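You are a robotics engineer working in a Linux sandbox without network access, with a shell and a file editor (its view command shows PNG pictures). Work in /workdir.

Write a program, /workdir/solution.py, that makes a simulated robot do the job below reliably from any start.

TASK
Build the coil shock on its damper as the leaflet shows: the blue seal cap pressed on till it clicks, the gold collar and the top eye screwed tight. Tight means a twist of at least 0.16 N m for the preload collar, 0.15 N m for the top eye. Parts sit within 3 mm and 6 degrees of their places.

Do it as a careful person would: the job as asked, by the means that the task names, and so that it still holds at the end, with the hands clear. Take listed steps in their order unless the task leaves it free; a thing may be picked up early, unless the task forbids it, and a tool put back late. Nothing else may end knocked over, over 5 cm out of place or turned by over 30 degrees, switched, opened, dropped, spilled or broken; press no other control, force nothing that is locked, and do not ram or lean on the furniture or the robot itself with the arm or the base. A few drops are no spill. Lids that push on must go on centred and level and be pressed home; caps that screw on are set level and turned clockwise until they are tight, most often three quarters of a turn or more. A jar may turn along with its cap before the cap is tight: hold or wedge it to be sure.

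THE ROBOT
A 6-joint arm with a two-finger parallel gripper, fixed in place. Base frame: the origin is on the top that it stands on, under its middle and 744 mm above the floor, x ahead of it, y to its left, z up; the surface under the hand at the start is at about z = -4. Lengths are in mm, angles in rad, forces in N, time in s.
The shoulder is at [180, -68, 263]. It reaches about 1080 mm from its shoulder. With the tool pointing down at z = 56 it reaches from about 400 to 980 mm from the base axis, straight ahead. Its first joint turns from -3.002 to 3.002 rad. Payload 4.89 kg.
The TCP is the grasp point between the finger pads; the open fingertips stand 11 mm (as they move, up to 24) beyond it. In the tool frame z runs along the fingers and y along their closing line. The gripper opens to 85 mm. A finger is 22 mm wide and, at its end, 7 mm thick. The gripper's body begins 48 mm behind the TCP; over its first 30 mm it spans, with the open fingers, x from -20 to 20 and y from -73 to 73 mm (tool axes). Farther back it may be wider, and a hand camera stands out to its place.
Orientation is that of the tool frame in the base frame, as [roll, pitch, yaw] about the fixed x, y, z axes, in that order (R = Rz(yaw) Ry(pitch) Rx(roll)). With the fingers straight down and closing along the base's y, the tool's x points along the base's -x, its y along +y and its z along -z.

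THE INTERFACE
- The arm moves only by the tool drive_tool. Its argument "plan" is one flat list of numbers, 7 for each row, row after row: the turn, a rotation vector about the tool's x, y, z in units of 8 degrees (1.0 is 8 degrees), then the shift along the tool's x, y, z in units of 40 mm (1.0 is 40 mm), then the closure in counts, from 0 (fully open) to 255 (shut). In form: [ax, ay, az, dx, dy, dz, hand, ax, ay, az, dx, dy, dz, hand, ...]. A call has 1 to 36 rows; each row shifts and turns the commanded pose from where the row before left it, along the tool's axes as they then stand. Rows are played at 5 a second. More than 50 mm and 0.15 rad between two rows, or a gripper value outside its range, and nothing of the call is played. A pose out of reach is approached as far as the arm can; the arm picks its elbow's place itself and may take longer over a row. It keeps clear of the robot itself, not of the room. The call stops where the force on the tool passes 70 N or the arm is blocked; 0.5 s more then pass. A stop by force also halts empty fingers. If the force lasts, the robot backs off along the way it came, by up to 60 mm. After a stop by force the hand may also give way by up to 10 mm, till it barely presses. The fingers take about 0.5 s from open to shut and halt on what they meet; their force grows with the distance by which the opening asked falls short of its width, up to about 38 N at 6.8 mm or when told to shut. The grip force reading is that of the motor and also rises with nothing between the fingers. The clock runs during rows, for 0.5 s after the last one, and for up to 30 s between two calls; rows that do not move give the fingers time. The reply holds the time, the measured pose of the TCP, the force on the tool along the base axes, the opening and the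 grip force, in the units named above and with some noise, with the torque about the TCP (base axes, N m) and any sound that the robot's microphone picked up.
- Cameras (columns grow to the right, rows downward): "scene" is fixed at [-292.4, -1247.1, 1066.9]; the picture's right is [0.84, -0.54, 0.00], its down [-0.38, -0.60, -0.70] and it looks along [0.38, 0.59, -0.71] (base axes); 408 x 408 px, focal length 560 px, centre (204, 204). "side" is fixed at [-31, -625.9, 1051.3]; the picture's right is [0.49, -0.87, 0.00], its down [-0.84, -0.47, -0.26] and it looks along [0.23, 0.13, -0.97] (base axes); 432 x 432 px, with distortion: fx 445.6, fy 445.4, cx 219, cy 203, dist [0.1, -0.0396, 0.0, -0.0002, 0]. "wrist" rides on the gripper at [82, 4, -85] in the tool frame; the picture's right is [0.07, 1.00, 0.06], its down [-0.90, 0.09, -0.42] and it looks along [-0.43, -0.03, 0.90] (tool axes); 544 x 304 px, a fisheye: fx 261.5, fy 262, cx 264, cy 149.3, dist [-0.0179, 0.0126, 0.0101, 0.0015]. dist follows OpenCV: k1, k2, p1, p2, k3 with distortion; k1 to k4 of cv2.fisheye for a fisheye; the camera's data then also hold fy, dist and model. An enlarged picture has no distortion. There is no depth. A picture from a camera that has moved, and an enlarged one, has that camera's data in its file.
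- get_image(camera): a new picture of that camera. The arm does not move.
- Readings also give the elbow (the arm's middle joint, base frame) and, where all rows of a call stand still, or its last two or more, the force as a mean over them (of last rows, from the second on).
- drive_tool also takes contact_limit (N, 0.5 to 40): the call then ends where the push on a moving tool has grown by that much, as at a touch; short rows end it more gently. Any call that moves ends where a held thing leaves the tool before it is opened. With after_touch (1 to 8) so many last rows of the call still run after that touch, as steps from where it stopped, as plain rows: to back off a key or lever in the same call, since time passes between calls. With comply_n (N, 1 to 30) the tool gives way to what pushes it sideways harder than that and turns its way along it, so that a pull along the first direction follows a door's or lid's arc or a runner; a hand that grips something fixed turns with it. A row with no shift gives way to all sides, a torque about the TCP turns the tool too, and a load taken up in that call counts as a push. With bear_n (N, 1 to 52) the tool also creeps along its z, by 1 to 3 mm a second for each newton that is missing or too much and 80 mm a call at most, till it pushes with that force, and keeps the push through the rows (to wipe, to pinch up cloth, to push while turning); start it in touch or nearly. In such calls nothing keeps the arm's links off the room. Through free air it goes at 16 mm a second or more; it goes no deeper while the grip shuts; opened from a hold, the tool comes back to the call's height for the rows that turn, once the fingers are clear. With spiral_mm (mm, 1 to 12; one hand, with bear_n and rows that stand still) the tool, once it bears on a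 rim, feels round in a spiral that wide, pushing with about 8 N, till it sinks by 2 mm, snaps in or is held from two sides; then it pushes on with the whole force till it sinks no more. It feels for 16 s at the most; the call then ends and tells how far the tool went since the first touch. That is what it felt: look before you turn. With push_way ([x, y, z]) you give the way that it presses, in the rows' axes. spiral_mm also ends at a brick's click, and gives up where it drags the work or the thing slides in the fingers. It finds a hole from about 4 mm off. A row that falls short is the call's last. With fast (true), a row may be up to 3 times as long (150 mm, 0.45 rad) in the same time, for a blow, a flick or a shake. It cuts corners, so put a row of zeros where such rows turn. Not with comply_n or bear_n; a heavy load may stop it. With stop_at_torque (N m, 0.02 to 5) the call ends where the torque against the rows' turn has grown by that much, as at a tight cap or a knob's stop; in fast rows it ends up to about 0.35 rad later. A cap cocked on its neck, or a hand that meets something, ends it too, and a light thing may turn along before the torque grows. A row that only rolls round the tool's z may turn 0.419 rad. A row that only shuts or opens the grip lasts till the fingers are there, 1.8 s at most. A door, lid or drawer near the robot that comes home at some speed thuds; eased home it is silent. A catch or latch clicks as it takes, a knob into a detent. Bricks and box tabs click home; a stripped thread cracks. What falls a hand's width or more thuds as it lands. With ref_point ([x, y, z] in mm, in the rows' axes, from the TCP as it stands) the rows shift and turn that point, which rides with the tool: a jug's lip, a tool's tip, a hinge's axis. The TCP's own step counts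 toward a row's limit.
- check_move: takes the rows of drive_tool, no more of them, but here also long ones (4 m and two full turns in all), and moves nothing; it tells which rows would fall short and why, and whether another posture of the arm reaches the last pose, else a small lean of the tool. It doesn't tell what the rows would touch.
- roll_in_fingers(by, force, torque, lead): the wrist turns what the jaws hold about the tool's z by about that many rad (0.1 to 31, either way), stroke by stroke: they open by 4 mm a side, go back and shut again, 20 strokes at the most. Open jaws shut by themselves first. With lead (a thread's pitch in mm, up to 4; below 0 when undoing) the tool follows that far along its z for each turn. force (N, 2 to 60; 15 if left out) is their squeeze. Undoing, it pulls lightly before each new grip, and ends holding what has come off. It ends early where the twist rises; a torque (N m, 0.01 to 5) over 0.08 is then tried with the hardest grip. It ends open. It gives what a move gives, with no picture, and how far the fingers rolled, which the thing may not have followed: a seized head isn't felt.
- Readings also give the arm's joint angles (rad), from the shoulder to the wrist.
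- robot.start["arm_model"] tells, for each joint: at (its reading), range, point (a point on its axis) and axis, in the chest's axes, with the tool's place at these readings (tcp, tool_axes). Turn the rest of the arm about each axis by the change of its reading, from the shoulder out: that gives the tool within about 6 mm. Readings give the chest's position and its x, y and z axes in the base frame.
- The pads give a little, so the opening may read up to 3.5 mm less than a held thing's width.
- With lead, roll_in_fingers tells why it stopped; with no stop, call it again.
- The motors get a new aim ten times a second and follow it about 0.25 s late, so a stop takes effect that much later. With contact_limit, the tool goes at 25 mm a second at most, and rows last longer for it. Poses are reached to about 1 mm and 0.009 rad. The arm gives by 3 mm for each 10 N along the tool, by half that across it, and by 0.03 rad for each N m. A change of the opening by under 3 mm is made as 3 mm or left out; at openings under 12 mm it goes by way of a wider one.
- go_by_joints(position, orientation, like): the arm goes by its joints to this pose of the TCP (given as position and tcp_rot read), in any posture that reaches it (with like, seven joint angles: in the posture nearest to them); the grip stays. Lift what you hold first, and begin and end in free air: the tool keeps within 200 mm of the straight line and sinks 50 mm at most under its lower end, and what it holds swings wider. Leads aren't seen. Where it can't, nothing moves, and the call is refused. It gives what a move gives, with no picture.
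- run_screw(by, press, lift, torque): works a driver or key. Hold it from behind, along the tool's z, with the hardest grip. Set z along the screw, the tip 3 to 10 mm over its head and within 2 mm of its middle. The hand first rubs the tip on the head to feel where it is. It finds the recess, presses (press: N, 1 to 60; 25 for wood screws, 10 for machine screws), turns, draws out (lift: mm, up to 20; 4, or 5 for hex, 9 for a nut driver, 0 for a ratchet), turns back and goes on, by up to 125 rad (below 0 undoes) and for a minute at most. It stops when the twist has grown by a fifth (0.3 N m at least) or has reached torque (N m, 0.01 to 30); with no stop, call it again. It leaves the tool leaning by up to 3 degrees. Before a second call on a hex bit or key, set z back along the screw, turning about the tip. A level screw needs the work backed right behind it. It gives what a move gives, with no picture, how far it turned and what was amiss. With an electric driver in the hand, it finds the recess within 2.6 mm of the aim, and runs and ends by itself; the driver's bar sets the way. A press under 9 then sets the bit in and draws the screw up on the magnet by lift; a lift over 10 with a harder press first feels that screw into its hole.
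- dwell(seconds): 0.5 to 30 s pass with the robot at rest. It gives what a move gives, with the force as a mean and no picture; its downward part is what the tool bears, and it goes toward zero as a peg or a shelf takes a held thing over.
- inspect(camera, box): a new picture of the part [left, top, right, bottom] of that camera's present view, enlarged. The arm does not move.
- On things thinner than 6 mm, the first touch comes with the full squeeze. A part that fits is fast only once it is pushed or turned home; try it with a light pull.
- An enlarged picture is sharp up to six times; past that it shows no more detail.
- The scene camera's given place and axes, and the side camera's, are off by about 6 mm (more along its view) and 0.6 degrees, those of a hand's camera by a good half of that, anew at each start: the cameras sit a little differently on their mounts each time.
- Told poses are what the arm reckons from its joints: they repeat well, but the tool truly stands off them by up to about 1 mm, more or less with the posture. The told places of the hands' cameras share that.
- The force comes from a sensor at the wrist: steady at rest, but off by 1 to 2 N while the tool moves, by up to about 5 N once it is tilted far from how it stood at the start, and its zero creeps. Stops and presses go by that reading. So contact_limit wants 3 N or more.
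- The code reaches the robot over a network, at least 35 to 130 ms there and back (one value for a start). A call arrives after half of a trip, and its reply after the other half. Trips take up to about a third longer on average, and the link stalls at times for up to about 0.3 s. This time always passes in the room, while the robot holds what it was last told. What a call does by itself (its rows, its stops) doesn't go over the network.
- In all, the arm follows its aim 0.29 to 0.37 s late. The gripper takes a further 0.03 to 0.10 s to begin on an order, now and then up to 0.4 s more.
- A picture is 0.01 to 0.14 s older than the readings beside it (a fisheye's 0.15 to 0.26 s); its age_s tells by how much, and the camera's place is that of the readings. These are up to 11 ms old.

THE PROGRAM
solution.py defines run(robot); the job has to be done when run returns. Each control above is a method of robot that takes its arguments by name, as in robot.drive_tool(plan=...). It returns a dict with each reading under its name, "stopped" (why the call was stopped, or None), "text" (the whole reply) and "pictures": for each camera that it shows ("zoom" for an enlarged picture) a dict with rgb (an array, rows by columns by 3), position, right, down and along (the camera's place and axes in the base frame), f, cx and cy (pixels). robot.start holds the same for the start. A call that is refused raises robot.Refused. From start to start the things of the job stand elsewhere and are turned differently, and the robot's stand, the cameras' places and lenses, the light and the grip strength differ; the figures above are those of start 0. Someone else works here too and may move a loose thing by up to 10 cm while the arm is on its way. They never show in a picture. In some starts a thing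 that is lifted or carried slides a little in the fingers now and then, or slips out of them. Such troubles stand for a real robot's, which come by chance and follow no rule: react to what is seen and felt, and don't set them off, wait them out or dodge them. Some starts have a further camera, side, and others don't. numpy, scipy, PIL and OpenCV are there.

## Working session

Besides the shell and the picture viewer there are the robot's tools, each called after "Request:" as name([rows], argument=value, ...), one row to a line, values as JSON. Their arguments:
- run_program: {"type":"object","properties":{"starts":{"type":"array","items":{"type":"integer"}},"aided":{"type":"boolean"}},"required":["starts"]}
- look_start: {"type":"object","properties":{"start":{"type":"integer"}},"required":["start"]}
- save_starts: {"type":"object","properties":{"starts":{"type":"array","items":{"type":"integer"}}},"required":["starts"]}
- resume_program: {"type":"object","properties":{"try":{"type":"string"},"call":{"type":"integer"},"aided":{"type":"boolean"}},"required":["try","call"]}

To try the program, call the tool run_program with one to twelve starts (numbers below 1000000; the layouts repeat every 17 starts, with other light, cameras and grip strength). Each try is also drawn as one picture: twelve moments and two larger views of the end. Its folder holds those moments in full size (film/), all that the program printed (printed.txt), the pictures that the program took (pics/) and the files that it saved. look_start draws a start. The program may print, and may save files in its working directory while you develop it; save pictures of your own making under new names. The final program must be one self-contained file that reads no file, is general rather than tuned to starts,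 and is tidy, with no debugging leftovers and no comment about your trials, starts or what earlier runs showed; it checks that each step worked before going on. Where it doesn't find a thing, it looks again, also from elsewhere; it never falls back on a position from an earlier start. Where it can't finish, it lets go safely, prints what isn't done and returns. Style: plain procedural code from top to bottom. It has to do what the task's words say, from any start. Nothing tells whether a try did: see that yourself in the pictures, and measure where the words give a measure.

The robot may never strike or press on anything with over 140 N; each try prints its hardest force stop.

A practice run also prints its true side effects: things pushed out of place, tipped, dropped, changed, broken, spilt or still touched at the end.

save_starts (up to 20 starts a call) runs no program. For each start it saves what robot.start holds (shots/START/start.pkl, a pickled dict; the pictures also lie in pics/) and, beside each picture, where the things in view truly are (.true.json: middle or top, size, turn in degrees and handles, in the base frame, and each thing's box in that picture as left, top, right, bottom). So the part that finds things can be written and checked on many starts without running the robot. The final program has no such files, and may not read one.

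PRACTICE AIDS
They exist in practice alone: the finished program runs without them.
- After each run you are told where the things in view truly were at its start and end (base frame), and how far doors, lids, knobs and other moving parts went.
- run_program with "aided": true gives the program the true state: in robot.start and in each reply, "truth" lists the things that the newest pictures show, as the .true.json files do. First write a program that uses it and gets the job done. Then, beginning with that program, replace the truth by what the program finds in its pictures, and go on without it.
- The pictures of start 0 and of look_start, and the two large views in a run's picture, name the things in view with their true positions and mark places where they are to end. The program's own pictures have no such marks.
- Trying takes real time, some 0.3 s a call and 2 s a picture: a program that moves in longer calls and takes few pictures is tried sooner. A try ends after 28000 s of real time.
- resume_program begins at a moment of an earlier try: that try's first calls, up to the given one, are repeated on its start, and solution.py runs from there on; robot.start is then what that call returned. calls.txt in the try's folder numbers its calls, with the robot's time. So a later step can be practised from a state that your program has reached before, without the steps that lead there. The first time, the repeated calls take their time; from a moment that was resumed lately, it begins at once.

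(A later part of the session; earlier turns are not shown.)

```bash
cd /workdir && ls -la dev && cat dev/p0_head.py dev/p1_arm.py
```

```text
total 112
drwxr-xr-x 2 agent agent  4096 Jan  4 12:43 .
drwxr-xr-x 7 agent agent  4096 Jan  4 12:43 ..
-rw-r--r-- 1 agent agent  2965 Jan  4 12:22 base0.py
-rw-r--r-- 1 agent agent  1937 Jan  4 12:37 lib.py
-rw-r--r-- 1 agent agent   520 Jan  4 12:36 m1.py
-rw-r--r-- 1 agent agent  1336 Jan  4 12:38 m2.py
-rw-r--r-- 1 agent agent  1116 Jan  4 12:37 m3.py
-rw-r--r-- 1 agent agent  2156 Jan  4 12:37 m4.py
-rw-r--r-- 1 agent agent  4034 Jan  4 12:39 m5.py
-rw-r--r-- 1 agent agent   635 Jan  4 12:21 mont.py
-rw-r--r-- 1 agent agent  4272 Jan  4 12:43 p0_head.py
-rw-r--r-- 1 agent agent 10208 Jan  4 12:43 p1_arm.py
-rw-r--r-- 1 agent agent  3658 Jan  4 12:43 p2_cam.py
-rw-r--r-- 1 agent agent  8933 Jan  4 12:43 p3_fit.py
-rw-r--r-- 1 agent agent  5647 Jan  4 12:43 p5_measure.py
-rw-r--r-- 1 agent agent  5073 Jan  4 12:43 p6_pick.py
-rw-r--r-- 1 agent agent   733 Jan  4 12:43 t_a.py
-rw-r--r-- 1 agent agent  2998 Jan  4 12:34 t_collect.py
-rw-r--r-- 1 agent agent  3854 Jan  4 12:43 t_common.py
-rw-r--r-- 1 agent agent  1483 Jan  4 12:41 t_fine.py
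-rw-r--r-- 1 agent agent   265 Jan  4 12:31 truth.py
"""Builds the coil shock on its damper, part by part, in the leaflet's order.

Lengths are in mm, angles in rad, forces in N. Sizes of the work are nominal
and are multiplied by the scale that is measured on the damper.
"""
from types import SimpleNamespace

import cv2
import numpy as np
from scipy.spatial.transform import Rotation

UP = np.array([0.0, 0.0, 1.0])
DEG = np.pi / 180


class Stuck(Exception):
    """A step that cannot be done as things stand."""


# ---------------------------------------------------------------- geometry

def unit(v):
    return v / np.linalg.norm(v, axis=-1, keepdims=True)


def wrap(angle):
    return (angle + np.pi) % (2 * np.pi) - np.pi


def turn(rotvec):
    return Rotation.from_rotvec(rotvec).as_matrix()


def level(heading):
    return np.array([np.cos(heading), np.sin(heading), 0.0])


def hand_axes(heading, lean):
    """Tool axes with the fingers leaning from straight down toward the heading, camera on top."""
    x = np.cos(lean) * level(heading) + np.sin(lean) * UP
    z = np.sin(lean) * level(heading) - np.cos(lean) * UP
    return np.stack([x, np.cross(z, x), z], 1)


# ---------------------------------------------------------------- the work

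def lathe(*tubes):
    """A shape of tubes round its z axis, each as (bore radius, lower radius, upper radius, from z, to z)."""
    return SimpleNamespace(pieces=[(tubes, np.zeros(3), np.eye(3))] if tubes else [], coil=None, lines=[])


def coil_shape():
    shape = lathe()
    shape.coil = (20.85, 2.8, [-3.5, -2.66, 2.66, 3.5], [-37.5, -33.0, 33.0, 37.5])
    return shape


def eye_shape():
    shape = lathe((4.4, 10.2, 10.2, -23.1, -12.3))
    shape.pieces.append(([(5.95, 12.25, 12.25, -7.1, 7.1), (4.5, 5.95, 5.95, -7.45, 7.45)],
                         np.zeros(3), turn([0, np.pi / 2, 0])))
    return shape


def describe(name, shape, radius, ends, hold, leans, rest, reversible=False):
    """ends: lowest and highest z; hold: radius and z at which the pads take it; leans: the hand's
    leans against its axis in degrees, best first; rest: height of its origin on the finished shock."""
    return SimpleNamespace(name=name, shape=shape, radius=radius, ends=ends, hold=hold,
                           leans=np.array(leans) * DEG, rest=rest, reversible=reversible)


DEEP, SHALLOW = (40, 48, 34, 57), (25, 35, 12, 45, 0, 57)
PARTS = [
    describe("preload collar", lathe((15.04, 24.45, 24.45, -5.4, 5.4)), 24.7, (-5.4, 5.4), (24.5, 0), (58, 63), 72, True),
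    describe("thrust washer", lathe((14.27, 23.6, 23.6, -1, 1)), 23.8, (-1, 1), (23, 0), DEEP, 78.5, True),
    describe("spring seat", lathe((14.3, 23.75, 23.75, -4.4, -1.5), (14.3, 17, 17, -1.5, 4.4)),
             23.8, (-4.4, 4.4), (16.5, 1.7), DEEP, 84),
    describe("seal cap", lathe((11.1, 13.7, 13.7, -4.95, 1.5), (5.4, 13.7, 13.7, 1.5, 4.95)),
             13.9, (-4.95, 4.95), (13.4, 0.5), DEEP, 108.5),
    describe("bump washer", lathe((5.6, 12.15, 12.15, -1, 1)), 12.4, (-1, 1), (12, 0), DEEP, 114.5, True),
    describe("bump stop", lathe((5.26, 12.6, 12.8, -8.9, -3.5), (5.26, 12.8, 11, -3.5, 1), (5.26, 11.55, 10.45, 1, 8.9)),
             13, (-8.9, 8.9), (12.5, 0), DEEP, 124.4),
    describe("dust sleeve", lathe((14.7, 16.9, 16.9, -30.7, 30.7)), 17, (-30.7, 30.7), (16.5, 15), SHALLOW, 119, True),
    describe("coil spring", coil_shape(), 24, (-40.4, 40.4), (23.5, 20), SHALLOW, 123, True),
    describe("spring retainer", lathe((4.48, 17, 17, -4.4, 0.8), (4.48, 23.6, 23.6, 0.8, 4.4)),
             23.8, (-4.4, 4.4), (23, 2.6), SHALLOW, 163),
    describe("rebound ring", lathe((4.28, 13.66, 13.66, -4.4, 4.4)), 13.9, (-4.4, 4.4), (13.6, 0.5), SHALLOW, 172, True),
    describe("top eye", eye_shape(), 12.4, (-23.1, 12.3), (12.3, 0), (60, 70, 50, 80, 90, -50, -40, -60), 200),
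]
COLLAR, THRUST_WASHER, SEAT, CAP, BUMP_WASHER, BUMP_STOP, SLEEVE, SPRING, RETAINER, RING, EYE = PARTS

ROD_TOP, HEAD_TOP, BOARD = 185.0, 109.5, 9.0
OPEN_BY, HOVER = 13.0, 50.0
TIP_TUBES = [(0, 3.95, 3.02, 183.3, ROD_TOP), (0, 3.95, 3.95, 163.6, 183.3)]
ROD_TIP = lathe(*TIP_TUBES)
DAMPER = lathe(*TIP_TUBES, (0, 4.95, 4.95, HEAD_TOP, 163.6), (0, 10.95, 9.85, 107.8, HEAD_TOP),
               (0, 10.95, 10.95, 103.6, 107.8), (0, 13.9, 12.55, 101.4, 103.6), (0, 13.9, 13.9, 74, 101.4))


# ---------------------------------------------------------------- the arm and the room it needs

def read_arm(start):
    """Link lengths and offsets of the arm, from its model."""
    model = start["arm_model"]
    at = np.array(model["point"]) + start["chest position"]
    axis = np.array(model["axis"])
    tcp = np.array(model["tcp"]) + start["chest position"]
    side = (at - at[0]) @ axis[1]
    flat = at - np.outer(side, axis[1])
    return SimpleNamespace(
        base=at[0], side=side[5], elbow_side=side[3],
        upper=np.linalg.norm(flat[3] - flat[1]), fore=np.linalg.norm(flat[4] - flat[3]),
        wrist=(at[5] - at[6]) @ axis[5], tool=(tcp - at[5]) @ axis[6])


def inward(job, point):
    """Heading from a point toward the arm's base."""
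    way = job.arm.base - point
    return np.arctan2(way[1], way[0])


def arm_balls(arm, p, R):
    """Balls (x, y, z, radius) that cover the links at a tool pose; None if it is out of reach."""
    centre = p - arm.tool * R[:, 2]
    out = centre - arm.base
    if np.hypot(*out[:2]) < arm.side + 60:
        return None
    swing = np.arctan2(out[1], out[0]) - np.arcsin(arm.side / np.hypot(*out[:2]))
    hinge = level(swing + np.pi / 2)
    across = np.cross(hinge, R[:, 2])
    if np.linalg.norm(across) < 0.25 or unit(across) @ R[:, 0] < np.cos(2.95):
        return None
    knuckle = centre + arm.wrist * unit(across)
    span = knuckle - arm.side * hinge - arm.base
    reach = np.linalg.norm(span)
    if not 140 < reach < arm.upper + arm.fore - 12:
        return None
    bend = np.arccos((arm.upper ** 2 + reach ** 2 - arm.fore ** 2) / (2 * arm.upper * reach))
    elbow = arm.base + turn(-bend * hinge) @ span * arm.upper / reach + arm.elbow_side * hinge
    end = arm.base + span + arm.elbow_side * hinge
    links = [(elbow, end, 48, 10), (end - 20 * hinge, knuckle, 52, 4), (knuckle, centre, 52, 3),
             (centre - 15 * R[:, 2], p - 140 * R[:, 2], 46, 4)]
    return np.vstack([np.linspace([*a, r], [*b, r], n) for a, b, r, n in links])


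def tip_reach(gap):
    """How far the fingertips stand beyond the TCP: the fingers swing on links."""
    return np.sqrt(57.0 ** 2 - (gap / 2 - 5.5) ** 2) - 32.7


def hand_balls(job, gap):
    """Balls (x, y, z, radius) in the tool frame that cover fingers, body and camera."""
    tip, half = tip_reach(gap), gap / 2
    balls = [[0, 0, z, 40] for z in (-95, -120)]
    for s in (-1, 1):
        balls += [[x, s * (half + y * (7 + back / 5)), tip - back, 0]
                  for x in (-11, -4, 4, 11) for y in (0, 1) for back in (0, 7, 15, 25, 37)]
        for x in (-8, 8):
            balls += list(np.linspace([x, s * (half + 10), tip - 50, 11], [x, s * (54 + gap / 12), -68, 13], 3))
        balls += [[0, s * 18, -68, 22], [0, s * 45, -90, 20]]
    camera = job.mount["position"] - 14 * job.mount["along"]
    return np.vstack([balls, [*camera, 24], np.linspace([*camera, 14], [35, 0, -125, 14], 4)])


def clearance(job, balls, skip=()):
    """Least distance of the balls from the leaflet and from the upright cylinders round things."""
    xy, z, radius = balls[:, :2], balls[:, 2], balls[:, 3]
    least = np.inf
    posts = [post for name, group in job.posts.items() if name not in skip for post in group]
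    if posts:
        posts = np.array(posts)
        aside = np.linalg.norm(xy[:, None] - posts[:, :2], axis=2) - posts[:, 2]
        above = z[:, None] - posts[:, 3]
        apart = np.hypot(np.maximum(aside, 0), np.maximum(above, 0)) + np.minimum(np.maximum(aside, above), 0)
        least = (apart - radius[:, None]).min()
    if job.leaflet:
        foot, back, half = job.leaflet
        ahead, height = (foot - xy) @ back, z - job.table
        beside = np.abs((xy - foot) @ [-back[1], back[0]]) - half
        apart = np.maximum.reduce([0.87 * ahead + 0.5 * height, beside, height - 275])
        least = min(least, (np.minimum(apart, ahead + 200) - radius).min() - 12)
    return least


def room(job, p, R, gap, skip=()):
    """Clearance of the arm, the hand and its load at a pose; below zero where it cannot stand."""
    links = arm_balls(job.arm, p, R)
    if links is None:
        return -np.inf
    hand = np.vstack([hand_balls(job, gap), *job.load])
    hand[:, :3] = p + hand[:, :3] @ R.T
    balls = np.vstack([links, hand])
    bulky = balls[:len(balls) - len(job.load)]
    bulky = bulky[bulky[:, 3] > 0]
    return min(clearance(job, balls, skip), (bulky[:, 2] - bulky[:, 3]).min() - job.table - 12)


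# ---------------------------------------------------------------- moving

def note(job, reply):
    job.reply = reply
    job.p = np.array(reply["position"], float)
    job.R = Rotation.from_euler("xyz", reply["tcp_rot"]).as_matrix()
    job.gap = reply["finger_gap"]
    return reply


def plan_through(job, poses):
    """The flat list of rows that leads from the present pose through the poses."""
    plan, p0, R0 = [], job.p, job.R
    for p, R in poses:
        plan += [*Rotation.from_matrix(R0.T @ R).as_rotvec() / (8 * DEG), *(p - p0) @ R0 / 40, job.closure]
        p0, R0 = p, R
    return [float(v) for v in plan]


def play(job, poses, **options):
    """Drives through the poses; true if the tool was not stopped on the way."""
    for i in range(0, len(poses), 36):
        reply = note(job, job.robot.drive_tool(plan=plan_through(job, poses[i:i + 36]), **options))
        if reply["stopped"] or "out of reach" in reply["text"]:
            return False
    return True


def line(p0, p1, R, step):
    count = max(1, int(np.ceil(np.linalg.norm(p1 - p0) / step)))
    return [(p, R) for p in np.linspace(p0, p1, count + 1)[1:]]


def to_polar(job, p, R):
    """Bearing and distance from the base, height, and heading, roll and lean against that bearing."""
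    out = p - job.arm.base
    bearing = np.arctan2(out[1], out[0])
    heading, roll, lean = Rotation.from_matrix(R @ np.diag([1, -1, -1])).as_euler("ZXY")
    return np.array([bearing, np.hypot(*out[:2]), p[2], wrap(heading - bearing - np.pi), roll, -lean])


def from_polar(job, polar):
    bearing, distance, z, heading, roll, lean = polar
    p = job.arm.base * [1, 1, 0] + distance * level(bearing) + z * UP
    R = Rotation.from_euler("ZXY", [heading + bearing + np.pi, roll, -lean]).as_matrix()
    return p, R @ np.diag([1, -1, -1])


def sweep(job, stations):
    """Poses, one row apart, through stations in polar form."""
    poses = []
    for a, b in zip(stations, stations[1:]):
        d = b - a
        length = np.linalg.norm([d[0] * max(a[1], b[1]), d[1], d[2]])
        angle = np.linalg.norm([d[0] + d[3], d[4], d[5]])
        count = int(np.ceil(max(length / 35, angle / 0.115) - 0.01))
        poses += [from_polar(job, polar) for polar in np.linspace(a, b, count + 1)[1:]]
    return poses


def shortfall(job, poses):
    """What the robot says keeps it from following the poses; empty if nothing does."""
    picks = np.unique(np.linspace(0, len(poses) - 1, 36).round().astype(int))
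    try:
        return job.robot.check_move(plan=plan_through(job, [poses[i] for i in picks])).get("would fall short", "")
    except job.robot.Refused as refusal:
        return str(refusal)


def find_route(job, p, R, then=()):
    """A free way to a pose, from which the poses `then` are in reach too; None if there is none."""
    a, b = to_polar(job, job.p, job.R), to_polar(job, p, R)
    here, there = room(job, job.p, job.R, job.gap), room(job, p, R, job.gap)
    if not np.isfinite(there):
        return None
    need = min(15, there - 2, here - 2 if np.isfinite(here) else 0)
    routes = [[a, b]]
    for height in job.table + np.array([130, 240, 330]):
        over = [np.r_[s[:2], max(s[2], height), s[3:]] for s in (a, b)]
        routes += [[a, *over, b], [a, np.r_[b[0], a[1:]], over[1], b], [a, over[0], np.r_[a[0], over[1][1:]], over[1], b]]
    for lift, height in ((60, 250), (120, 260), (0, 260), (120, 340), (220, 340)):
        top = job.table + height
        over = [np.r_[s[:2], max(s[2], min(s[2] + lift, top)), s[3:]] for s in (a, b)]
        hubs = [np.r_[s[0], 580, top, s[3], 0, np.clip(s[5], 0, 0.35)] for s in (a, b)]
        routes += [[a, over[0], *hubs, over[1], b], [a, over[0], hubs[1], over[1], b]]
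    for stations in routes:
        poses = sweep(job, stations) or [(p, R)]
        if all(room(job, *pose, job.gap) >= need for pose in poses):
            trouble = shortfall(job, poses + list(then))
            if not trouble:
                return poses
            if "no clear posture" in trouble:
                break
    return None


def go_to(job, p, R, then=()):
    """Travels to a pose; false, with nothing moved, if there is no way."""
    route = find_route(job, p, R, then)
    if route and not play(job, route + route[-1:]):
        raise Stuck("the arm was stopped on its way")
    return bool(route)


def set_gap(job, gap):
    job.closure = float(np.clip(255 - 3.0 * gap, 0, 255))
    play(job, [(job.p, job.R)] * 2)


def shift(job, by, step=20, **options):
    """Moves the tool straight by a vector; true if it went all the way."""
    return play(job, line(job.p, job.p + by, job.R, step), **options)


def trim(job, point, target, R):
    """Brings a point of the tool frame onto a target by short steps, as the joints stick a little."""
    for attempt in range(6):
        miss = target - job.p - job.R @ point
        twist = Rotation.from_matrix(R @ job.R.T).as_rotvec()
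        if np.hypot(*miss[:2]) < 0.25 + 0.05 * attempt and abs(miss[2]) < 0.8 and np.linalg.norm(twist) < 0.012:
            return
        gain = 1.0 if np.linalg.norm(miss) > 1.5 else 0.6
        twist *= np.linalg.norm(twist) > 0.008
        count = int(max(np.linalg.norm(miss) / 20, np.linalg.norm(twist) / 0.1)) + 1
        axes = [turn(twist * k / count) @ job.R for k in range(1, count + 1)]
        poses = [(target - miss + gain * miss * (k + 1) / count - A @ point, A) for k, A in enumerate(axes)]
        if not play(job, poses + poses[-1:]):
            raise Stuck("the hand was stopped while lining up")


def feel(job):
    """Mean force and torque on the tool at rest."""
    reply = note(job, job.robot.dwell(seconds=0.5))
    return np.array(reply["force"]), np.array(reply["torque"])
```

```bash
cd /workdir && cat dev/p2_cam.py dev/p3_fit.py
```

```text
# ---------------------------------------------------------------- cameras

def project(pic, points):
    """Pixel places of points."""
    v = points - pic["position"]
    x, y, z = v @ pic["right"], v @ pic["down"], v @ pic["along"]
    if pic.get("model") == "fisheye":
        r = np.hypot(x, y) + 1e-9
        t = np.arctan2(r, z)
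        gain = t * np.polyval([*pic["dist"][::-1], 1], t * t) / r
    else:
        z = np.maximum(z, 1e-3)
        k1, k2 = pic.get("dist", [0, 0])[:2]
        gain = np.polyval([k2, k1, 1], np.minimum((x * x + y * y) / z ** 2, 1.2)) / z
    return np.stack([pic["cx"] + pic["f"] * x * gain, pic["cy"] + pic.get("fy", pic["f"]) * y * gain], -1)


def camera_axes(camera):
    return np.stack([camera["right"], camera["down"], camera["along"]], 1)


def carried(camera, p, R):
    """The camera's data after a turn R and a shift p."""
    return {**camera, "position": p + R @ camera["position"], **{k: R @ camera[k] for k in ("right", "down", "along")}}


def picture(job, point=None, half=None):
    """A picture from the hand's camera, enlarged to `half` mm round the point if that is given."""
    camera = carried(job.mount, job.p, job.R)
    if point is None:
        pic = job.robot.get_image(camera="wrist")["pictures"]["wrist"]
    else:
        size = np.array(camera["rgb"].shape[1::-1])
        reach = camera["f"] * np.arctan(half / np.linalg.norm(point - camera["position"]))
        reach = int(np.clip(reach, size[0] / 12, size[1] / 2))
        u, v = np.clip(project(camera, point), reach, size - reach).astype(int).tolist()
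        pic = job.robot.inspect(camera="wrist", box=[u - reach, v - reach, u + reach, v + reach])["pictures"]["zoom"]
    job.R = camera_axes(pic) @ camera_axes(job.told_mount).T
    job.R = Rotation.from_matrix(job.R).as_matrix()
    job.p = pic["position"] - job.R @ job.told_mount["position"]
    camera = carried(job.mount, job.p, job.R)
    return {**pic, **{k: camera[k] for k in ("position", "right", "down", "along")}, "hand": (job.p, job.R, job.gap)}


def look(job, point, half, distance, slant, avoid=(), skip=()):
    """Goes where the camera sees a point at a slant from above, from a side not in `avoid`, and takes a picture."""
    now = to_polar(job, job.p, job.R)[3]
    choices = []
    for farther in (0, 60, 140):
        for heading in np.arange(-150, 151, 30) * DEG:
            for sign in (-1, 1):
                R = hand_axes(inward(job, point) + heading, max(sign * slant + 14 * DEG, 0))
                ray = sign * np.sin(slant) * level(inward(job, point) + heading) - np.cos(slant) * UP
                same = sum(max(0, unit(ray[:2] + 1e-9) @ unit(point[:2] - pic["position"][:2])) for pic in avoid)
                sight = np.linspace([*(point - 25 * ray), 20], [*(point - distance * ray), 5], 12)
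                blocked = clearance(job, sight, skip) < 0
                cost = abs(heading - now) + 0.5 * abs(heading) + farther / 30 + 6 * same + 10 * blocked - sign
                choices.append((cost, point - (distance + farther) * ray - R @ job.mount["position"], R))
    for _, p, R in sorted(choices, key=lambda choice: choice[0]):
        if room(job, p, R, job.gap) > 25 and go_to(job, p, R):
            return picture(job, point, half)
    return None


def plan_view(pic, centre, half, step):
    """The picture as seen from straight above on the level of `centre`, and its pixels' places."""
    ticks = np.arange(-half, half, step)
    places = centre + np.stack([*np.meshgrid(ticks, ticks), np.zeros((len(ticks),) * 2)], -1)
    return cv2.remap(pic["rgb"], project(pic, places).astype(np.float32), None, cv2.INTER_LINEAR), places


# ---------------------------------------------------------------- fitting shapes to edges

def nearest_edges(pic):
    """For each of eight directions and each pixel, the nearest edge pixel that faces that way."""
    if "edges" not in pic:
        image = cv2.GaussianBlur((pic["rgb"].astype(np.float32) / 255 + 0.03) ** 0.6, None, 1.4)
        dx, dy = (cv2.Sobel(image, cv2.CV_32F, *order) * 4000 for order in ((1, 0), (0, 1)))
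        strongest = np.hypot(dx, dy).argmax(2)[..., None]
        dx, dy = (np.take_along_axis(d, strongest, 2)[..., 0] for d in (dx, dy))
        grain = max(np.percentile(np.hypot(dx, dy), 40), 40)
        edges = cv2.Canny(dx.astype(np.int16), dy.astype(np.int16), 2.4 * grain, 4 * grain, L2gradient=True) > 0
        facing = np.arctan2(dy, dx)
        maps = []
        for k in range(8):
            mask = edges & (np.abs(np.cos(facing - k * np.pi / 8)) > np.cos(24 * DEG))
            mask[0, 0] = True
            labels = cv2.distanceTransformWithLabels(np.uint8(~mask), cv2.DIST_L2, 5, labelType=cv2.DIST_LABEL_PIXEL)[1]
            maps.append(np.argwhere(mask).astype(np.int16)[:, ::-1][labels - 1])
        pic["edges"] = np.array(maps)
    return pic["edges"]


def edge_offsets(pic, pixels, normals):
    """Steps from pixels to the nearest edges that face along their normals."""
    maps = nearest_edges(pic)
    k = np.round(np.arctan2(normals[:, 1], normals[:, 0]) * 8 / np.pi).astype(int) % 8
    at = np.clip(np.round(pixels), 0, np.array(maps.shape[2:0:-1]) - 1).astype(int)
    return maps[k, at[..., 1], at[..., 0]] - pixels


def trace(pic, points, tangents):
    """Pixels of points on an outline, its normals there, and which of them lie in the picture."""
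    pixels = project(pic, points)
    ahead = project(pic, points + 0.1 * tangents) - pixels + 1e-9
    shown = ((pixels > 2) & (pixels < np.array(pic["rgb"].shape[1::-1]) - 3)).all(1)
    return pixels, unit(ahead[:, ::-1] * [1, -1]), shown


def inside(shape, points):
    """Which points lie in the material of a shape."""
    hit = np.zeros(points.shape[:-1], bool)
    for tubes, origin, axes in shape.pieces:
        x, y, z = np.moveaxis((points - origin) @ axes, -1, 0)
        r = np.hypot(x, y)
        for bore, low, high, z0, z1 in tubes:
            hit |= (r > bore + 0.05) & (r < low + (high - low) * (z - z0) / (z1 - z0) - 0.05) & (z > z0) & (z < z1)
    if shape.coil:
        radius, wire, turns, heights = shape.coil
        x, y, z = np.moveaxis(points, -1, 0)
        phase = np.arctan2(y, x) / (2 * np.pi)
        nearest = phase + np.round(np.interp(z, heights, turns) - phase)
        off = z - np.interp(nearest, turns, heights, np.inf, np.inf)
        hit |= np.hypot(np.hypot(x, y) - radius, off) < wire - 0.2
    return hit


def hidden(shape, points, eye):
    """Which points a shape hides from a place, all in the shape's frame."""
    rays = points[:, None] + unit(eye - points)[:, None] * np.r_[0.3, 0.8, 1.5:24:1, 25:90:2][:, None]
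    return inside(shape, rays).any(1)


def outline(shape, eye):
    """Points and tangents on the edges of a shape that can be seen from a place, all in the shape's frame."""
    curves = [np.linspace([*a, *unit(b - a)], [*b, *unit(b - a)], 20) for a, b in np.array(shape.lines)]
    for tubes, origin, axes in shape.pieces:
        x, y, _ = (eye - origin) @ axes
        bores = [(tube[0], z) for tube in tubes for z in tube[3:] if tube[0] > 0]
        rims = {rim for _, low, high, z0, z1 in tubes for rim in ((low, z0), (high, z1))}
        own = []
        for radius, z in sorted(rims | {rim for rim in bores if bores.count(rim) == 1}):
            a = np.linspace(0, 2 * np.pi, int(24 + 2 * radius), endpoint=False)
            own.append(np.stack([radius * np.cos(a), radius * np.sin(a), z + 0 * a, -np.sin(a), np.cos(a), 0 * a], 1))
        for _, low, high, z0, z1 in tubes:
            for side in (-1, 1) if np.hypot(x, y) > 1.5 * low else ():
                out = level(np.arctan2(y, x) + side * np.arccos(low / np.hypot(x, y)))
                a, b = low * out + z0 * UP, high * out + z1 * UP
                count = int((z1 - z0) / 2 * np.hypot(x, y) / np.linalg.norm(eye - origin))
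                own.append(np.linspace([*a, *unit(b - a)], [*b, *unit(b - a)], count + 2)[1:-1])
        own = np.vstack(own)
        curves.append(np.hstack([origin + own[:, :3] @ axes.T, own[:, 3:] @ axes.T]))
    if shape.coil:
        radius, wire, turns, heights = shape.coil
        a = 2 * np.pi * np.linspace(turns[0], turns[-1], 240)
        core = np.stack([radius * np.cos(a), radius * np.sin(a), np.interp(a / (2 * np.pi), turns, heights)], 1)
        along = unit(np.gradient(core, axis=0))
        curves += [np.hstack([core + side * wire * unit(np.cross(along, eye - core)), along]) for side in (-1, 1)]
    points, tangents = np.hsplit(np.vstack(curves), 2)
    seen = ~hidden(shape, points, eye)
    return points[seen], tangents[seen]


def behind_fingers(pic, points):
    """Which points the fingers hide in a picture from the hand."""
    if "hand" not in pic:
        return np.zeros(len(points), bool)
    p, R, gap = pic["hand"]
    rays = np.linspace(points, pic["position"], 80)
    x, y, z = np.moveaxis((rays - p) @ R, -1, 0)
    back, out = tip_reach(gap) - z, np.abs(y) - gap / 2
    return ((np.abs(x) < 12) & (back > -1) & (out > -0.7) & (out < 9 + back / 3)).any(0)


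def seen_outline(pic, shape, centre, axes, scale):
    """The outline of a placed shape, less what the fingers and the picture's upright `covers` hide."""
    points, tangents = outline(shape, (pic["position"] - centre) @ axes / scale)
    points, tangents = centre + scale * points @ axes.T, tangents @ axes.T
    free = ~behind_fingers(pic, points)
    for cover, origin in pic.get("covers", ()):
        free &= ~hidden(cover, (points - origin) / scale, (pic["position"] - origin) / scale)
    return points[free], tangents[free]


def edge_step(views, pivot, freedom, blur):
    """One least-squares step that moves outlines onto edges about `blur` pixels away at most.

    views holds (picture, points, tangents). freedom is the expected size of the step's shift (3),
    turn (3) and growth (1) about the pivot. Gives the step and the share of points that have an edge.
    """
    rows, wanted, matches = [np.eye(7)], [np.zeros(7)], [[0.0]]
    for pic, points, tangents in views:
        pixels, normals, shown = trace(pic, points, tangents)
        offsets = edge_offsets(pic, pixels, normals)
        match = np.exp(-(offsets ** 2).sum(1) / (2 * blur ** 2)) * shown
        ways = [*np.eye(3), *(np.cross(axis, points - pivot) for axis in np.eye(3)), points - pivot]
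        slopes = np.stack([((project(pic, points + 1e-3 * way) - pixels) * normals).sum(1) for way in ways], 1) * 1e3
        weight = np.sqrt(match) / blur
        rows.append(slopes * freedom * weight[:, None])
        wanted.append((offsets * normals).sum(1) * weight)
        matches.append(match[shown])
    step = np.linalg.lstsq(np.vstack(rows), np.concatenate(wanted), rcond=None)[0] * freedom
    return step, np.concatenate(matches).mean()


def fit(pics, shape, centre, axes, scale, freedom, blur=10):
    """Moves a shape from a first guess till its outline lies on the pictures' edges."""
    for blur in np.r_[np.geomspace(blur, 1.8, 9), 1.8, 1.8]:
        views = [(pic, *seen_outline(pic, shape, centre, axes, scale)) for pic in pics]
        step, score = edge_step(views, centre, np.array(freedom), blur)
        centre, axes, scale = centre + step[:3], turn(step[3:6]) @ axes, scale * (1 + step[6])
    return SimpleNamespace(centre=centre, axes=axes, scale=scale, score=score)


def scan(pic, shape, centre, axes, scale, reach):
    """The best of a grid of places across the line of sight, up to `reach` mm from a guess, and its score."""
    points, tangents = seen_outline(pic, shape, centre, axes, scale)
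    if len(points) < 10:
        return 0.0, centre
    pixels, normals, _ = trace(pic, points, tangents)
    gain = pic["f"] / ((centre - pic["position"]) @ pic["along"])
    ticks = np.linspace(-reach, reach, 25)
    shifts = np.stack(np.meshgrid(ticks, ticks), -1).reshape(-1, 2)
    offsets = edge_offsets(pic, pixels + gain * shifts[:, None], normals)
    scores = np.exp(-(offsets ** 2).sum(2) / (2 * max(gain * reach / 14, 2.5) ** 2)).mean(1)
    u, v = shifts[scores.argmax()]
    return scores.max(), centre + u * pic["right"] + v * pic["down"]


def locate(pics, shape, guesses, scale, reach, freedom, keep=4):
    """The best fit from the most promising of several guesses (centre, axes), searched in the first picture."""
    starts = sorted(((*scan(pics[0], shape, centre, axes, scale, reach), axes) for centre, axes in guesses),
                    key=lambda start: -start[0])
    return max((fit(pics, shape, centre, axes, scale, freedom) for _, centre, axes in starts[:keep]),
               key=lambda found: found.score)
```

```bash
cd /workdir && cat dev/p5_measure.py dev/p6_pick.py dev/t_common.py dev/t_a.py
```

```text
# ---------------------------------------------------------------- measuring from close by

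def pad_shape(gap):
    """The straight edges of the finger pads that face the hand's camera, in the tool frame."""
    shape, tip = lathe(), tip_reach(gap)
    for s in (-1, 1):
        face, seam, back = s * (gap / 2 + np.array([0.14, 1.68, 6.77]))
        shape.lines += [[[x, y, tip - 35], [x, y, tip - 6]] for x, y in ((11, seam), (11, back), (-11, face))]
        shape.lines += [[[11, seam + s / 2, tip - 37.5], [11, back - s / 2, tip - 37.5]], [[-6, face, tip], [6, face, tip]]]
    return shape


def calibrate_camera(job):
    """Corrects the hand camera's told place by where it sees the open fingers; true if they were found."""
    shape, pics = pad_shape(job.gap), []
    for y, half in ((0, 75), (-44, 30), (44, 30)):
        pic = picture(job, job.p + job.R @ [5, y, tip_reach(job.gap) - 18], half)
        del pic["hand"]
        pics.append(carried(pic, -job.R.T @ job.p, job.R.T))
    guesses = [(depth * unit(job.mount["position"]), np.eye(3)) for depth in range(-16, 17, 2)]
    rough = locate(pics[:1], shape, guesses, 1, 12, [3, 3, 3, 0.003, 0.003, 0.003, 0])
    found = fit(pics[1:], shape, rough.centre, rough.axes, 1, [2, 2, 2, 0.002, 0.002, 0.002, 0])
    if found.score > 0.6:
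        job.mount = carried(job.mount, -found.axes.T @ found.centre, found.axes.T)
    return found.score > 0.6


def postures(part, usual):
    """Axes in which a loose part may rest: the usual ones, or those after a tumble."""
    def spins(count, span=2 * np.pi):
        return [turn(UP * span * k / count) for k in range(count)]
    over = turn([0, np.pi / 2, 0])
    if part is EYE:
        rests = [turn([0, 98 * DEG, 0]), turn([0, 111 * DEG, 0]), turn([0, 85 * DEG, 0]) @ turn(UP * np.pi / 2)]
        if not usual:
            rests = [np.eye(3), turn([0, 78 * DEG, 0]), *(over @ turn(UP * a * DEG) for a in (-60, -25, 25, 60))]
        return [spin @ rest for spin in spins(24) for rest in rests]
    if part is SPRING:
        return spins(12) if usual else [spin @ over @ roll for spin in spins(18, np.pi) for roll in spins(4)]
    leaning = [np.eye(3)] + [spin @ turn([0, a * DEG, 0]) for a in (13, 26) for spin in spins(8)]
    if usual:
        return leaning[:1] if part is SLEEVE else leaning
    return [spin @ over for spin in spins(24)] + [axes @ over @ over for axes in leaning if not part.reversible]


def depth_below(job, part, axes):
    """How far a part reaches below its origin."""
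    rise = axes[2, 2]
    return job.scale * (part.radius * np.sqrt(max(0, 1 - rise ** 2)) - min(end * rise for end in part.ends))


def mark(job, part, centre, axes):
    """Notes where a loose part is, so that the hand keeps clear of it."""
    job.places[part.name] = centre
    points = centre + job.scale * np.outer(np.linspace(*part.ends, 4), axes[:, 2])
    radius = job.scale * part.radius
    job.posts[part.name] = [[x, y, radius, z + radius * np.hypot(*axes[:2, 2])] for x, y, z in points]


def recognise(job, part, pic, near):
    """The best fit of a loose part in a picture, close to the line of sight through `near`."""
    ray, best = near - pic["position"], None
    for usual in (True, False):
        guesses = []
        for axes in postures(part, usual):
            for floor in (0, BOARD, 2 * BOARD) if axes[2, 2] > 0.99 else (BOARD / 2,):
                height = job.table + floor + depth_below(job, part, axes)
                guesses.append((near + ray * (height - near[2]) / ray[2], axes))
        found = locate([pic], part.shape, guesses, job.scale, 14, [3, 3, 3, 0.1, 0.1, 0.1, 0], keep=5)
        if best is None or found.score > best.score + 0.05:
            best = found
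        if best.score > 0.65:
            break
    if part.reversible and best.axes[2, 2] < 0:
        best.axes = best.axes @ np.diag([1, -1, -1])
    return best


def on_damper(job, height):
    return job.damper + job.scale * height * UP


def stack_covers(job):
    return [(part.shape, on_damper(job, part.rest)) for part in job.done]


def mark_damper(job, foot):
    job.damper = foot
    radii_tops = [(76, 17), (22, 52), (15, HEAD_TOP), (5, ROD_TOP)]
    radii_tops += [(part.radius, part.rest + part.ends[1]) for part in job.done]
    posts = [[*foot[:2], job.scale * radius, foot[2] + job.scale * top] for radius, top in radii_tops]
    job.posts["stand"], job.posts["stack"] = [posts[0], posts[3]], posts[1:3] + posts[4:]


def sight_rod(job):
    """Corrects the damper's place by a picture of its rod; false if the rod is not there."""
    pic = picture(job, on_damper(job, ROD_TOP - 4), 22)
    pic["covers"] = stack_covers(job)
    found = locate([pic], ROD_TIP, [(job.damper, np.eye(3))], job.scale, 6, [2, 2, 0, 0, 0, 0, 0])
    if found.score > 0.4:
        mark_damper(job, found.centre)
    return found.score > 0.4


def sight_held(job, part, held):
    """The part's centre and axes in the tool frame, from a picture; None if it is not in the fingers."""
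    pic = picture(job, job.p + job.R @ held.centre, job.scale * np.hypot(part.radius, part.ends[0]) + 8)
    pic = {**carried(pic, -job.R.T @ job.p, job.R.T), "hand": (np.zeros(3), np.eye(3), job.gap)}
    for swings, reach in (((0,), 4), ((0, -8, 8, -18, 18, -30, 30), 12)):
        spins = (0, -0.35, 0.35) if part is SPRING else (0,)
        guesses = [(held.centre, turn([0, a * DEG, 0]) @ held.axes @ turn(UP * b)) for a in swings for b in spins]
        found = locate([pic], part.shape, guesses, job.scale, reach, [2, 2, 2, 0.02, 0.05, 0.02, 0])
        if found.score > 0.55:
            break
    return found if found.score > 0.3 else None


# ---------------------------------------------------------------- picking up

def pad_point(down, gap, depth):
    """The point midway across the pads, in the tool frame, that is `depth` above their lowest corner."""
    lean = np.arctan2(abs(down[0]), down[2]) + 1e-6
    sin, cos = np.sin(lean), np.cos(lean)
    ahead = (min(depth * cos / sin, (22 - depth * sin) / cos) - min(depth * sin / cos, 14)) / 2
    x = -11 + depth * sin + ahead * cos
    return np.array([x if down[0] <= 0 else -x, 0, tip_reach(gap) - depth * cos + ahead * sin])


def grip_pose(job, part, found, spin, lean):
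    """Tool pose and width for taking a loose part, with the hand spun and leaned against its axis."""
    R = found.axes @ hand_axes(spin, lean)
    width = 2 * job.scale * part.hold[0]
    target = found.centre + job.scale * part.hold[1] * found.axes[:, 2]
    if abs(found.axes[2, 2]) > 0.7:
        down = -np.sign(found.axes[2, 2]) * found.axes[:, 2]
        under = -1.5 if part is SEAT else part.ends[0]
        free = job.scale * (part.hold[1] - under)
        if part is not SEAT:
            free = max(free, target[2] - job.table - BOARD - 2 - width * abs(R[2, 1]) / 2)
    else:
        down = -UP
        free = job.scale * part.radius
        if part is EYE and abs(np.sin(spin)) < 0.5:
            free = job.scale * 7.1
        elif part is EYE:
            width = job.scale * 14.9
    depth = min(free - 0.8, 4.0 if part.ends[1] < 2 else 6.0 if part.ends[1] < 6 else 11.0)
    return target - R @ pad_point(down @ R, width, depth), R, width


def lowest_fingertip(p, R, gap):
    return min((p + R @ [x, y, tip_reach(gap)])[2] for x in (-11, 11) for y in (-gap / 2 - 7, gap / 2 + 7))


def grip_choices(job, part, found):
    """Ways to take a loose part that leave room for the hand, best first, as (end, spin, lean)."""
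    upright = found.axes[2, 2] > 0.7
    ends = [np.eye(3)] + [np.diag([1, -1, -1])] * (part.reversible and not upright)
    choices = []
    for end in ends:
        seen = SimpleNamespace(centre=found.centre, axes=found.axes @ end)
        level_spin = np.arctan2(seen.axes[2, 1], seen.axes[2, 0])
        spins = np.arange(4) * np.pi / 2 if part is EYE else level_spin + np.arange(24) * np.pi / 12
        leans = part.leans if upright or part is EYE else np.array([57, 65, 50, 75, 85]) * DEG
        for rank, lean in enumerate(leans):
            for spin in spins:
                p, R, width = grip_pose(job, part, seen, spin, lean)
                if R[2, 2] > -0.3 or abs(R[2, 1]) > 0.4 or lowest_fingertip(p, R, width) < job.table - 1.5:
                    continue
                space = min(room(job, p + rise * UP, R, gap, [part.name])
                            for rise, gap in ((0, width), (0, width + OPEN_BY), (HOVER, width + OPEN_BY)))
                heading = to_polar(job, p, R)[3]
                if space > 1.5:
                    cost = 0.6 * rank + 12 / min(space, 15) + 0.4 * abs(heading) + 12 * abs(R[2, 1])
                    choices.append((cost, end, spin, lean))
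    return [choice[1:] for choice in sorted(choices, key=lambda choice: choice[0])]


def pick_up(job, part, found, first):
    """Takes a part that was seen in the picture `first`; gives its pose in the tool frame, or None."""
    for end, spin, lean in grip_choices(job, part, found):
        axes = found.axes @ end
        p, R, width = grip_pose(job, part, SimpleNamespace(centre=found.centre, axes=axes), spin, lean)
        if go_to(job, p + HOVER * UP, R, [(p - 3 * UP, R)]):
            break
    else:
        raise Stuck(f"there is no room to take the {part.name}")
    pic = picture(job, found.centre, job.scale * np.hypot(part.radius, part.ends[0]) + 10)
    near = locate([pic], part.shape, [(found.centre, axes)], job.scale, 5, [2, 2, 2, 0, 0, 0, 0])
    if near.score < 0.3 or np.linalg.norm(near.centre - found.centre) > 6:
        return None
    both = fit([first, pic], part.shape, near.centre, axes, job.scale, [2, 2, 2, 0.05, 0.05, 0.05, 0])
    found = fit([pic], part.shape, both.centre, both.axes, job.scale, [2, 2, 0, 0, 0, 0, 0], blur=6)
    p, R, width = grip_pose(job, part, found, spin, lean)

    set_gap(job, width + OPEN_BY)
    trim(job, np.zeros(3), p + HOVER * UP, R)
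    arrived = shift(job, (6 - HOVER) * UP, 5, contact_limit=5)
    if arrived:
        trim(job, np.zeros(3), p + 4 * UP, R)
        shift(job, (p[2] - job.p[2]) * UP, 2, contact_limit=4)
    if job.p[2] > p[2] + 2:
        shift(job, HOVER * UP)
        return None
    set_gap(job, width - 9)
    if not width - 6 < job.gap < width + 3:
        set_gap(job, width + OPEN_BY)
        shift(job, HOVER * UP)
        return None
    held = SimpleNamespace(centre=(found.centre - job.p) @ job.R * [1, 0, 1], axes=job.R.T @ found.axes)
    shift(job, 12 * UP, 4)
    shift(job, (HOVER - 12) * UP)
    del job.posts[part.name]
    return held


def set_load(job, part, held):
    points = held.centre + job.scale * np.outer(np.linspace(*part.ends, 3), held.axes[:, 2])
    job.load = [[*point, job.scale * part.radius] for point in points]


import pickle
np.set_printoptions(precision=2,suppress=True,linewidth=170)
_locate=locate
NPIC=[0]
def dump(pic,shape,f,tag):
    img=pic['rgb'][...,::-1].copy()
    for u,v in project(pic,seen_outline(pic,shape,f.centre,f.axes,f.scale)[0]): cv2.circle(img,(int(u*16),int(v*16)),18,(0,255,0),-1,cv2.LINE_AA,4)
    NPIC[0]+=1; cv2.imwrite(f'fit{NPIC[0]:03d}_{tag}_{f.score:.2f}.jpg',img)
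def locate(pics,shape,*a,**k):
    import sys
    f=_locate(pics,shape,*a,**k); dump(pics[0],shape,f,sys._getframe(1).f_code.co_name); return f
def save(job,tag):
    d={k:v for k,v in vars(job).items() if k!='robot'}
    n=job.robot._n; print('SAVE',tag,'call',n); pickle.dump(d,open(f'job_{tag}.pkl','wb'))
def restore(robot,path):
    import glob
    job=SimpleNamespace(robot=robot,**pickle.load(open(glob.glob(path,recursive=True)[0],'rb'))); feel(job); return job
def extra(r): return {k:v for k,v in r.items() if k not in('text','t','position','tcp_rot','joint angles','elbow','chest position','chest axes','truth','pictures',"joints allow a turn about the tool's z of") and v is not None}
def true(job,*names):
    T={t['name']:t for t in job.robot.get_image(camera='wrist')['truth']}
    return [(n,T[n]['centre'],T[n]['yaw'],T[n]['tilt']) for n in names if n in T]
def begin(robot):
    job = SimpleNamespace(robot=robot, arm=read_arm(robot.start), closure=0.0, posts={}, places={}, done=[], leaflet=None, table=-4.0, load=[])
    note(job, robot.start)
    job.mount = job.told_mount = carried(robot.start["pictures"]["wrist"], -job.R.T @ job.p, job.R.T)
    T={t['name']:t for t in robot.start['truth']}
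    D=np.array(T['shock damper']['centre']); D[2]=job.table=T['shock damper']['foot_top_z'][0]
    job.scale=T['shock damper']['size'][2]/185; mark_damper(job,D)
    back=level(-12*DEG)[:2]; job.leaflet=(np.array([567,-488])-97*back,back,210)
    for part in PARTS: mark(job,part,np.array(T[part.name]['centre']),np.eye(3))
    h=inward(job,D); assert go_to(job,D+205*UP-70*level(h),hand_axes(h,55*DEG))
    print('cal',calibrate_camera(job),job.mount['position'])
    print('rod',sight_rod(job),job.damper)
    return job
def take(job,part):
    c=job.places[part.name]
    pic=look(job,c,job.scale*np.hypot(part.radius,part.ends[0])+22,190+part.ends[1],28*DEG,skip=[part.name])
    f=recognise(job,part,pic,c); print(part.name,'seen',f.centre,f.axes[:,2],round(f.score,2))
    held=pick_up(job,part,f,pic); print('  held',held and held.centre,job.gap,job.reply['grasp_force'])
    set_load(job,part,held); return held
def upright(job,held,heading):
    a=held.axes[:,2]; R=hand_axes(heading,np.arctan2(a[0],-a[2]))
    return turn(np.cross(R@a,UP))@R
def over_rod(job,part,held):
    nose=held.centre+job.scale*part.ends[0]*held.axes[:,2]
    for dh in (0,30,-30,60,-60,90,-90,120,-120):
        h=inward(job,job.damper)+dh*DEG; R=upright(job,held,h)
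        end=on_damper(job,part.rest)-R@held.centre
        p=on_damper(job,ROD_TOP)+14*UP-(job.scale*part.radius+18)*level(h)-R@nose
        if go_to(job,p,R,[(end,R)]): break
    h2=sight_held(job,part,held); print('  in hand',h2.centre,h2.centre-held.centre,Rotation.from_matrix(h2.axes@held.axes.T).as_rotvec()/DEG,round(h2.score,2))
    held=h2; print('  rod',sight_rod(job),job.damper)
    nose=held.centre+job.scale*part.ends[0]*held.axes[:,2]; R=upright(job,held,h)
    trim(job,nose,on_damper(job,ROD_TOP)+8*UP,R); trim(job,nose,on_damper(job,ROD_TOP)+3*UP,R)
    job.held=held; job.heading=h
    return held
def where(job): return (job.p+job.R@job.held.centre-job.damper)/[1,1,job.scale]
def down_to(job,z,step=4,lim=5):
    ok=shift(job,(z-where(job)[2])*job.scale*UP,step,contact_limit=lim); e=extra(job.reply); F,M=feel(job)
    print('  down',z,ok,where(job),'F',F-job.F0,e.get('sound',''),[k for k in e if k not in('force','torque','finger_gap','grasp_force','stopped')]); return ok
def run(robot):
    job=begin(robot); part=COLLAR
    held=over_rod(job,part,take(job,part)); job.F0,job.M0=feel(job)
    for z in (170,118,100,85,50):
        if not down_to(job,z,4 if z>60 else 2): break
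    print(true(job,'shock damper',part.name))
    save(job,'collar_down')
    for k in range(8):
        c=job.p+job.R@held.centre
        poses=[(c+turn(-UP*a*DEG)@(job.p-c)-UP*a/15*0.15,turn(-UP*a*DEG)@job.R) for a in (5,10,15)]
        if min(room(job,*q,job.gap,['stack','stand']) for q in poses)<5: break
        ok=play(job,poses); e=extra(job.reply); F,M=feel(job); F-=job.F0; M-=job.M0
        print(k,ok,where(job),F,M+np.cross(job.p-c,F)/1000,e)
        if not ok: break
    print(true(job,'shock damper',part.name))
```

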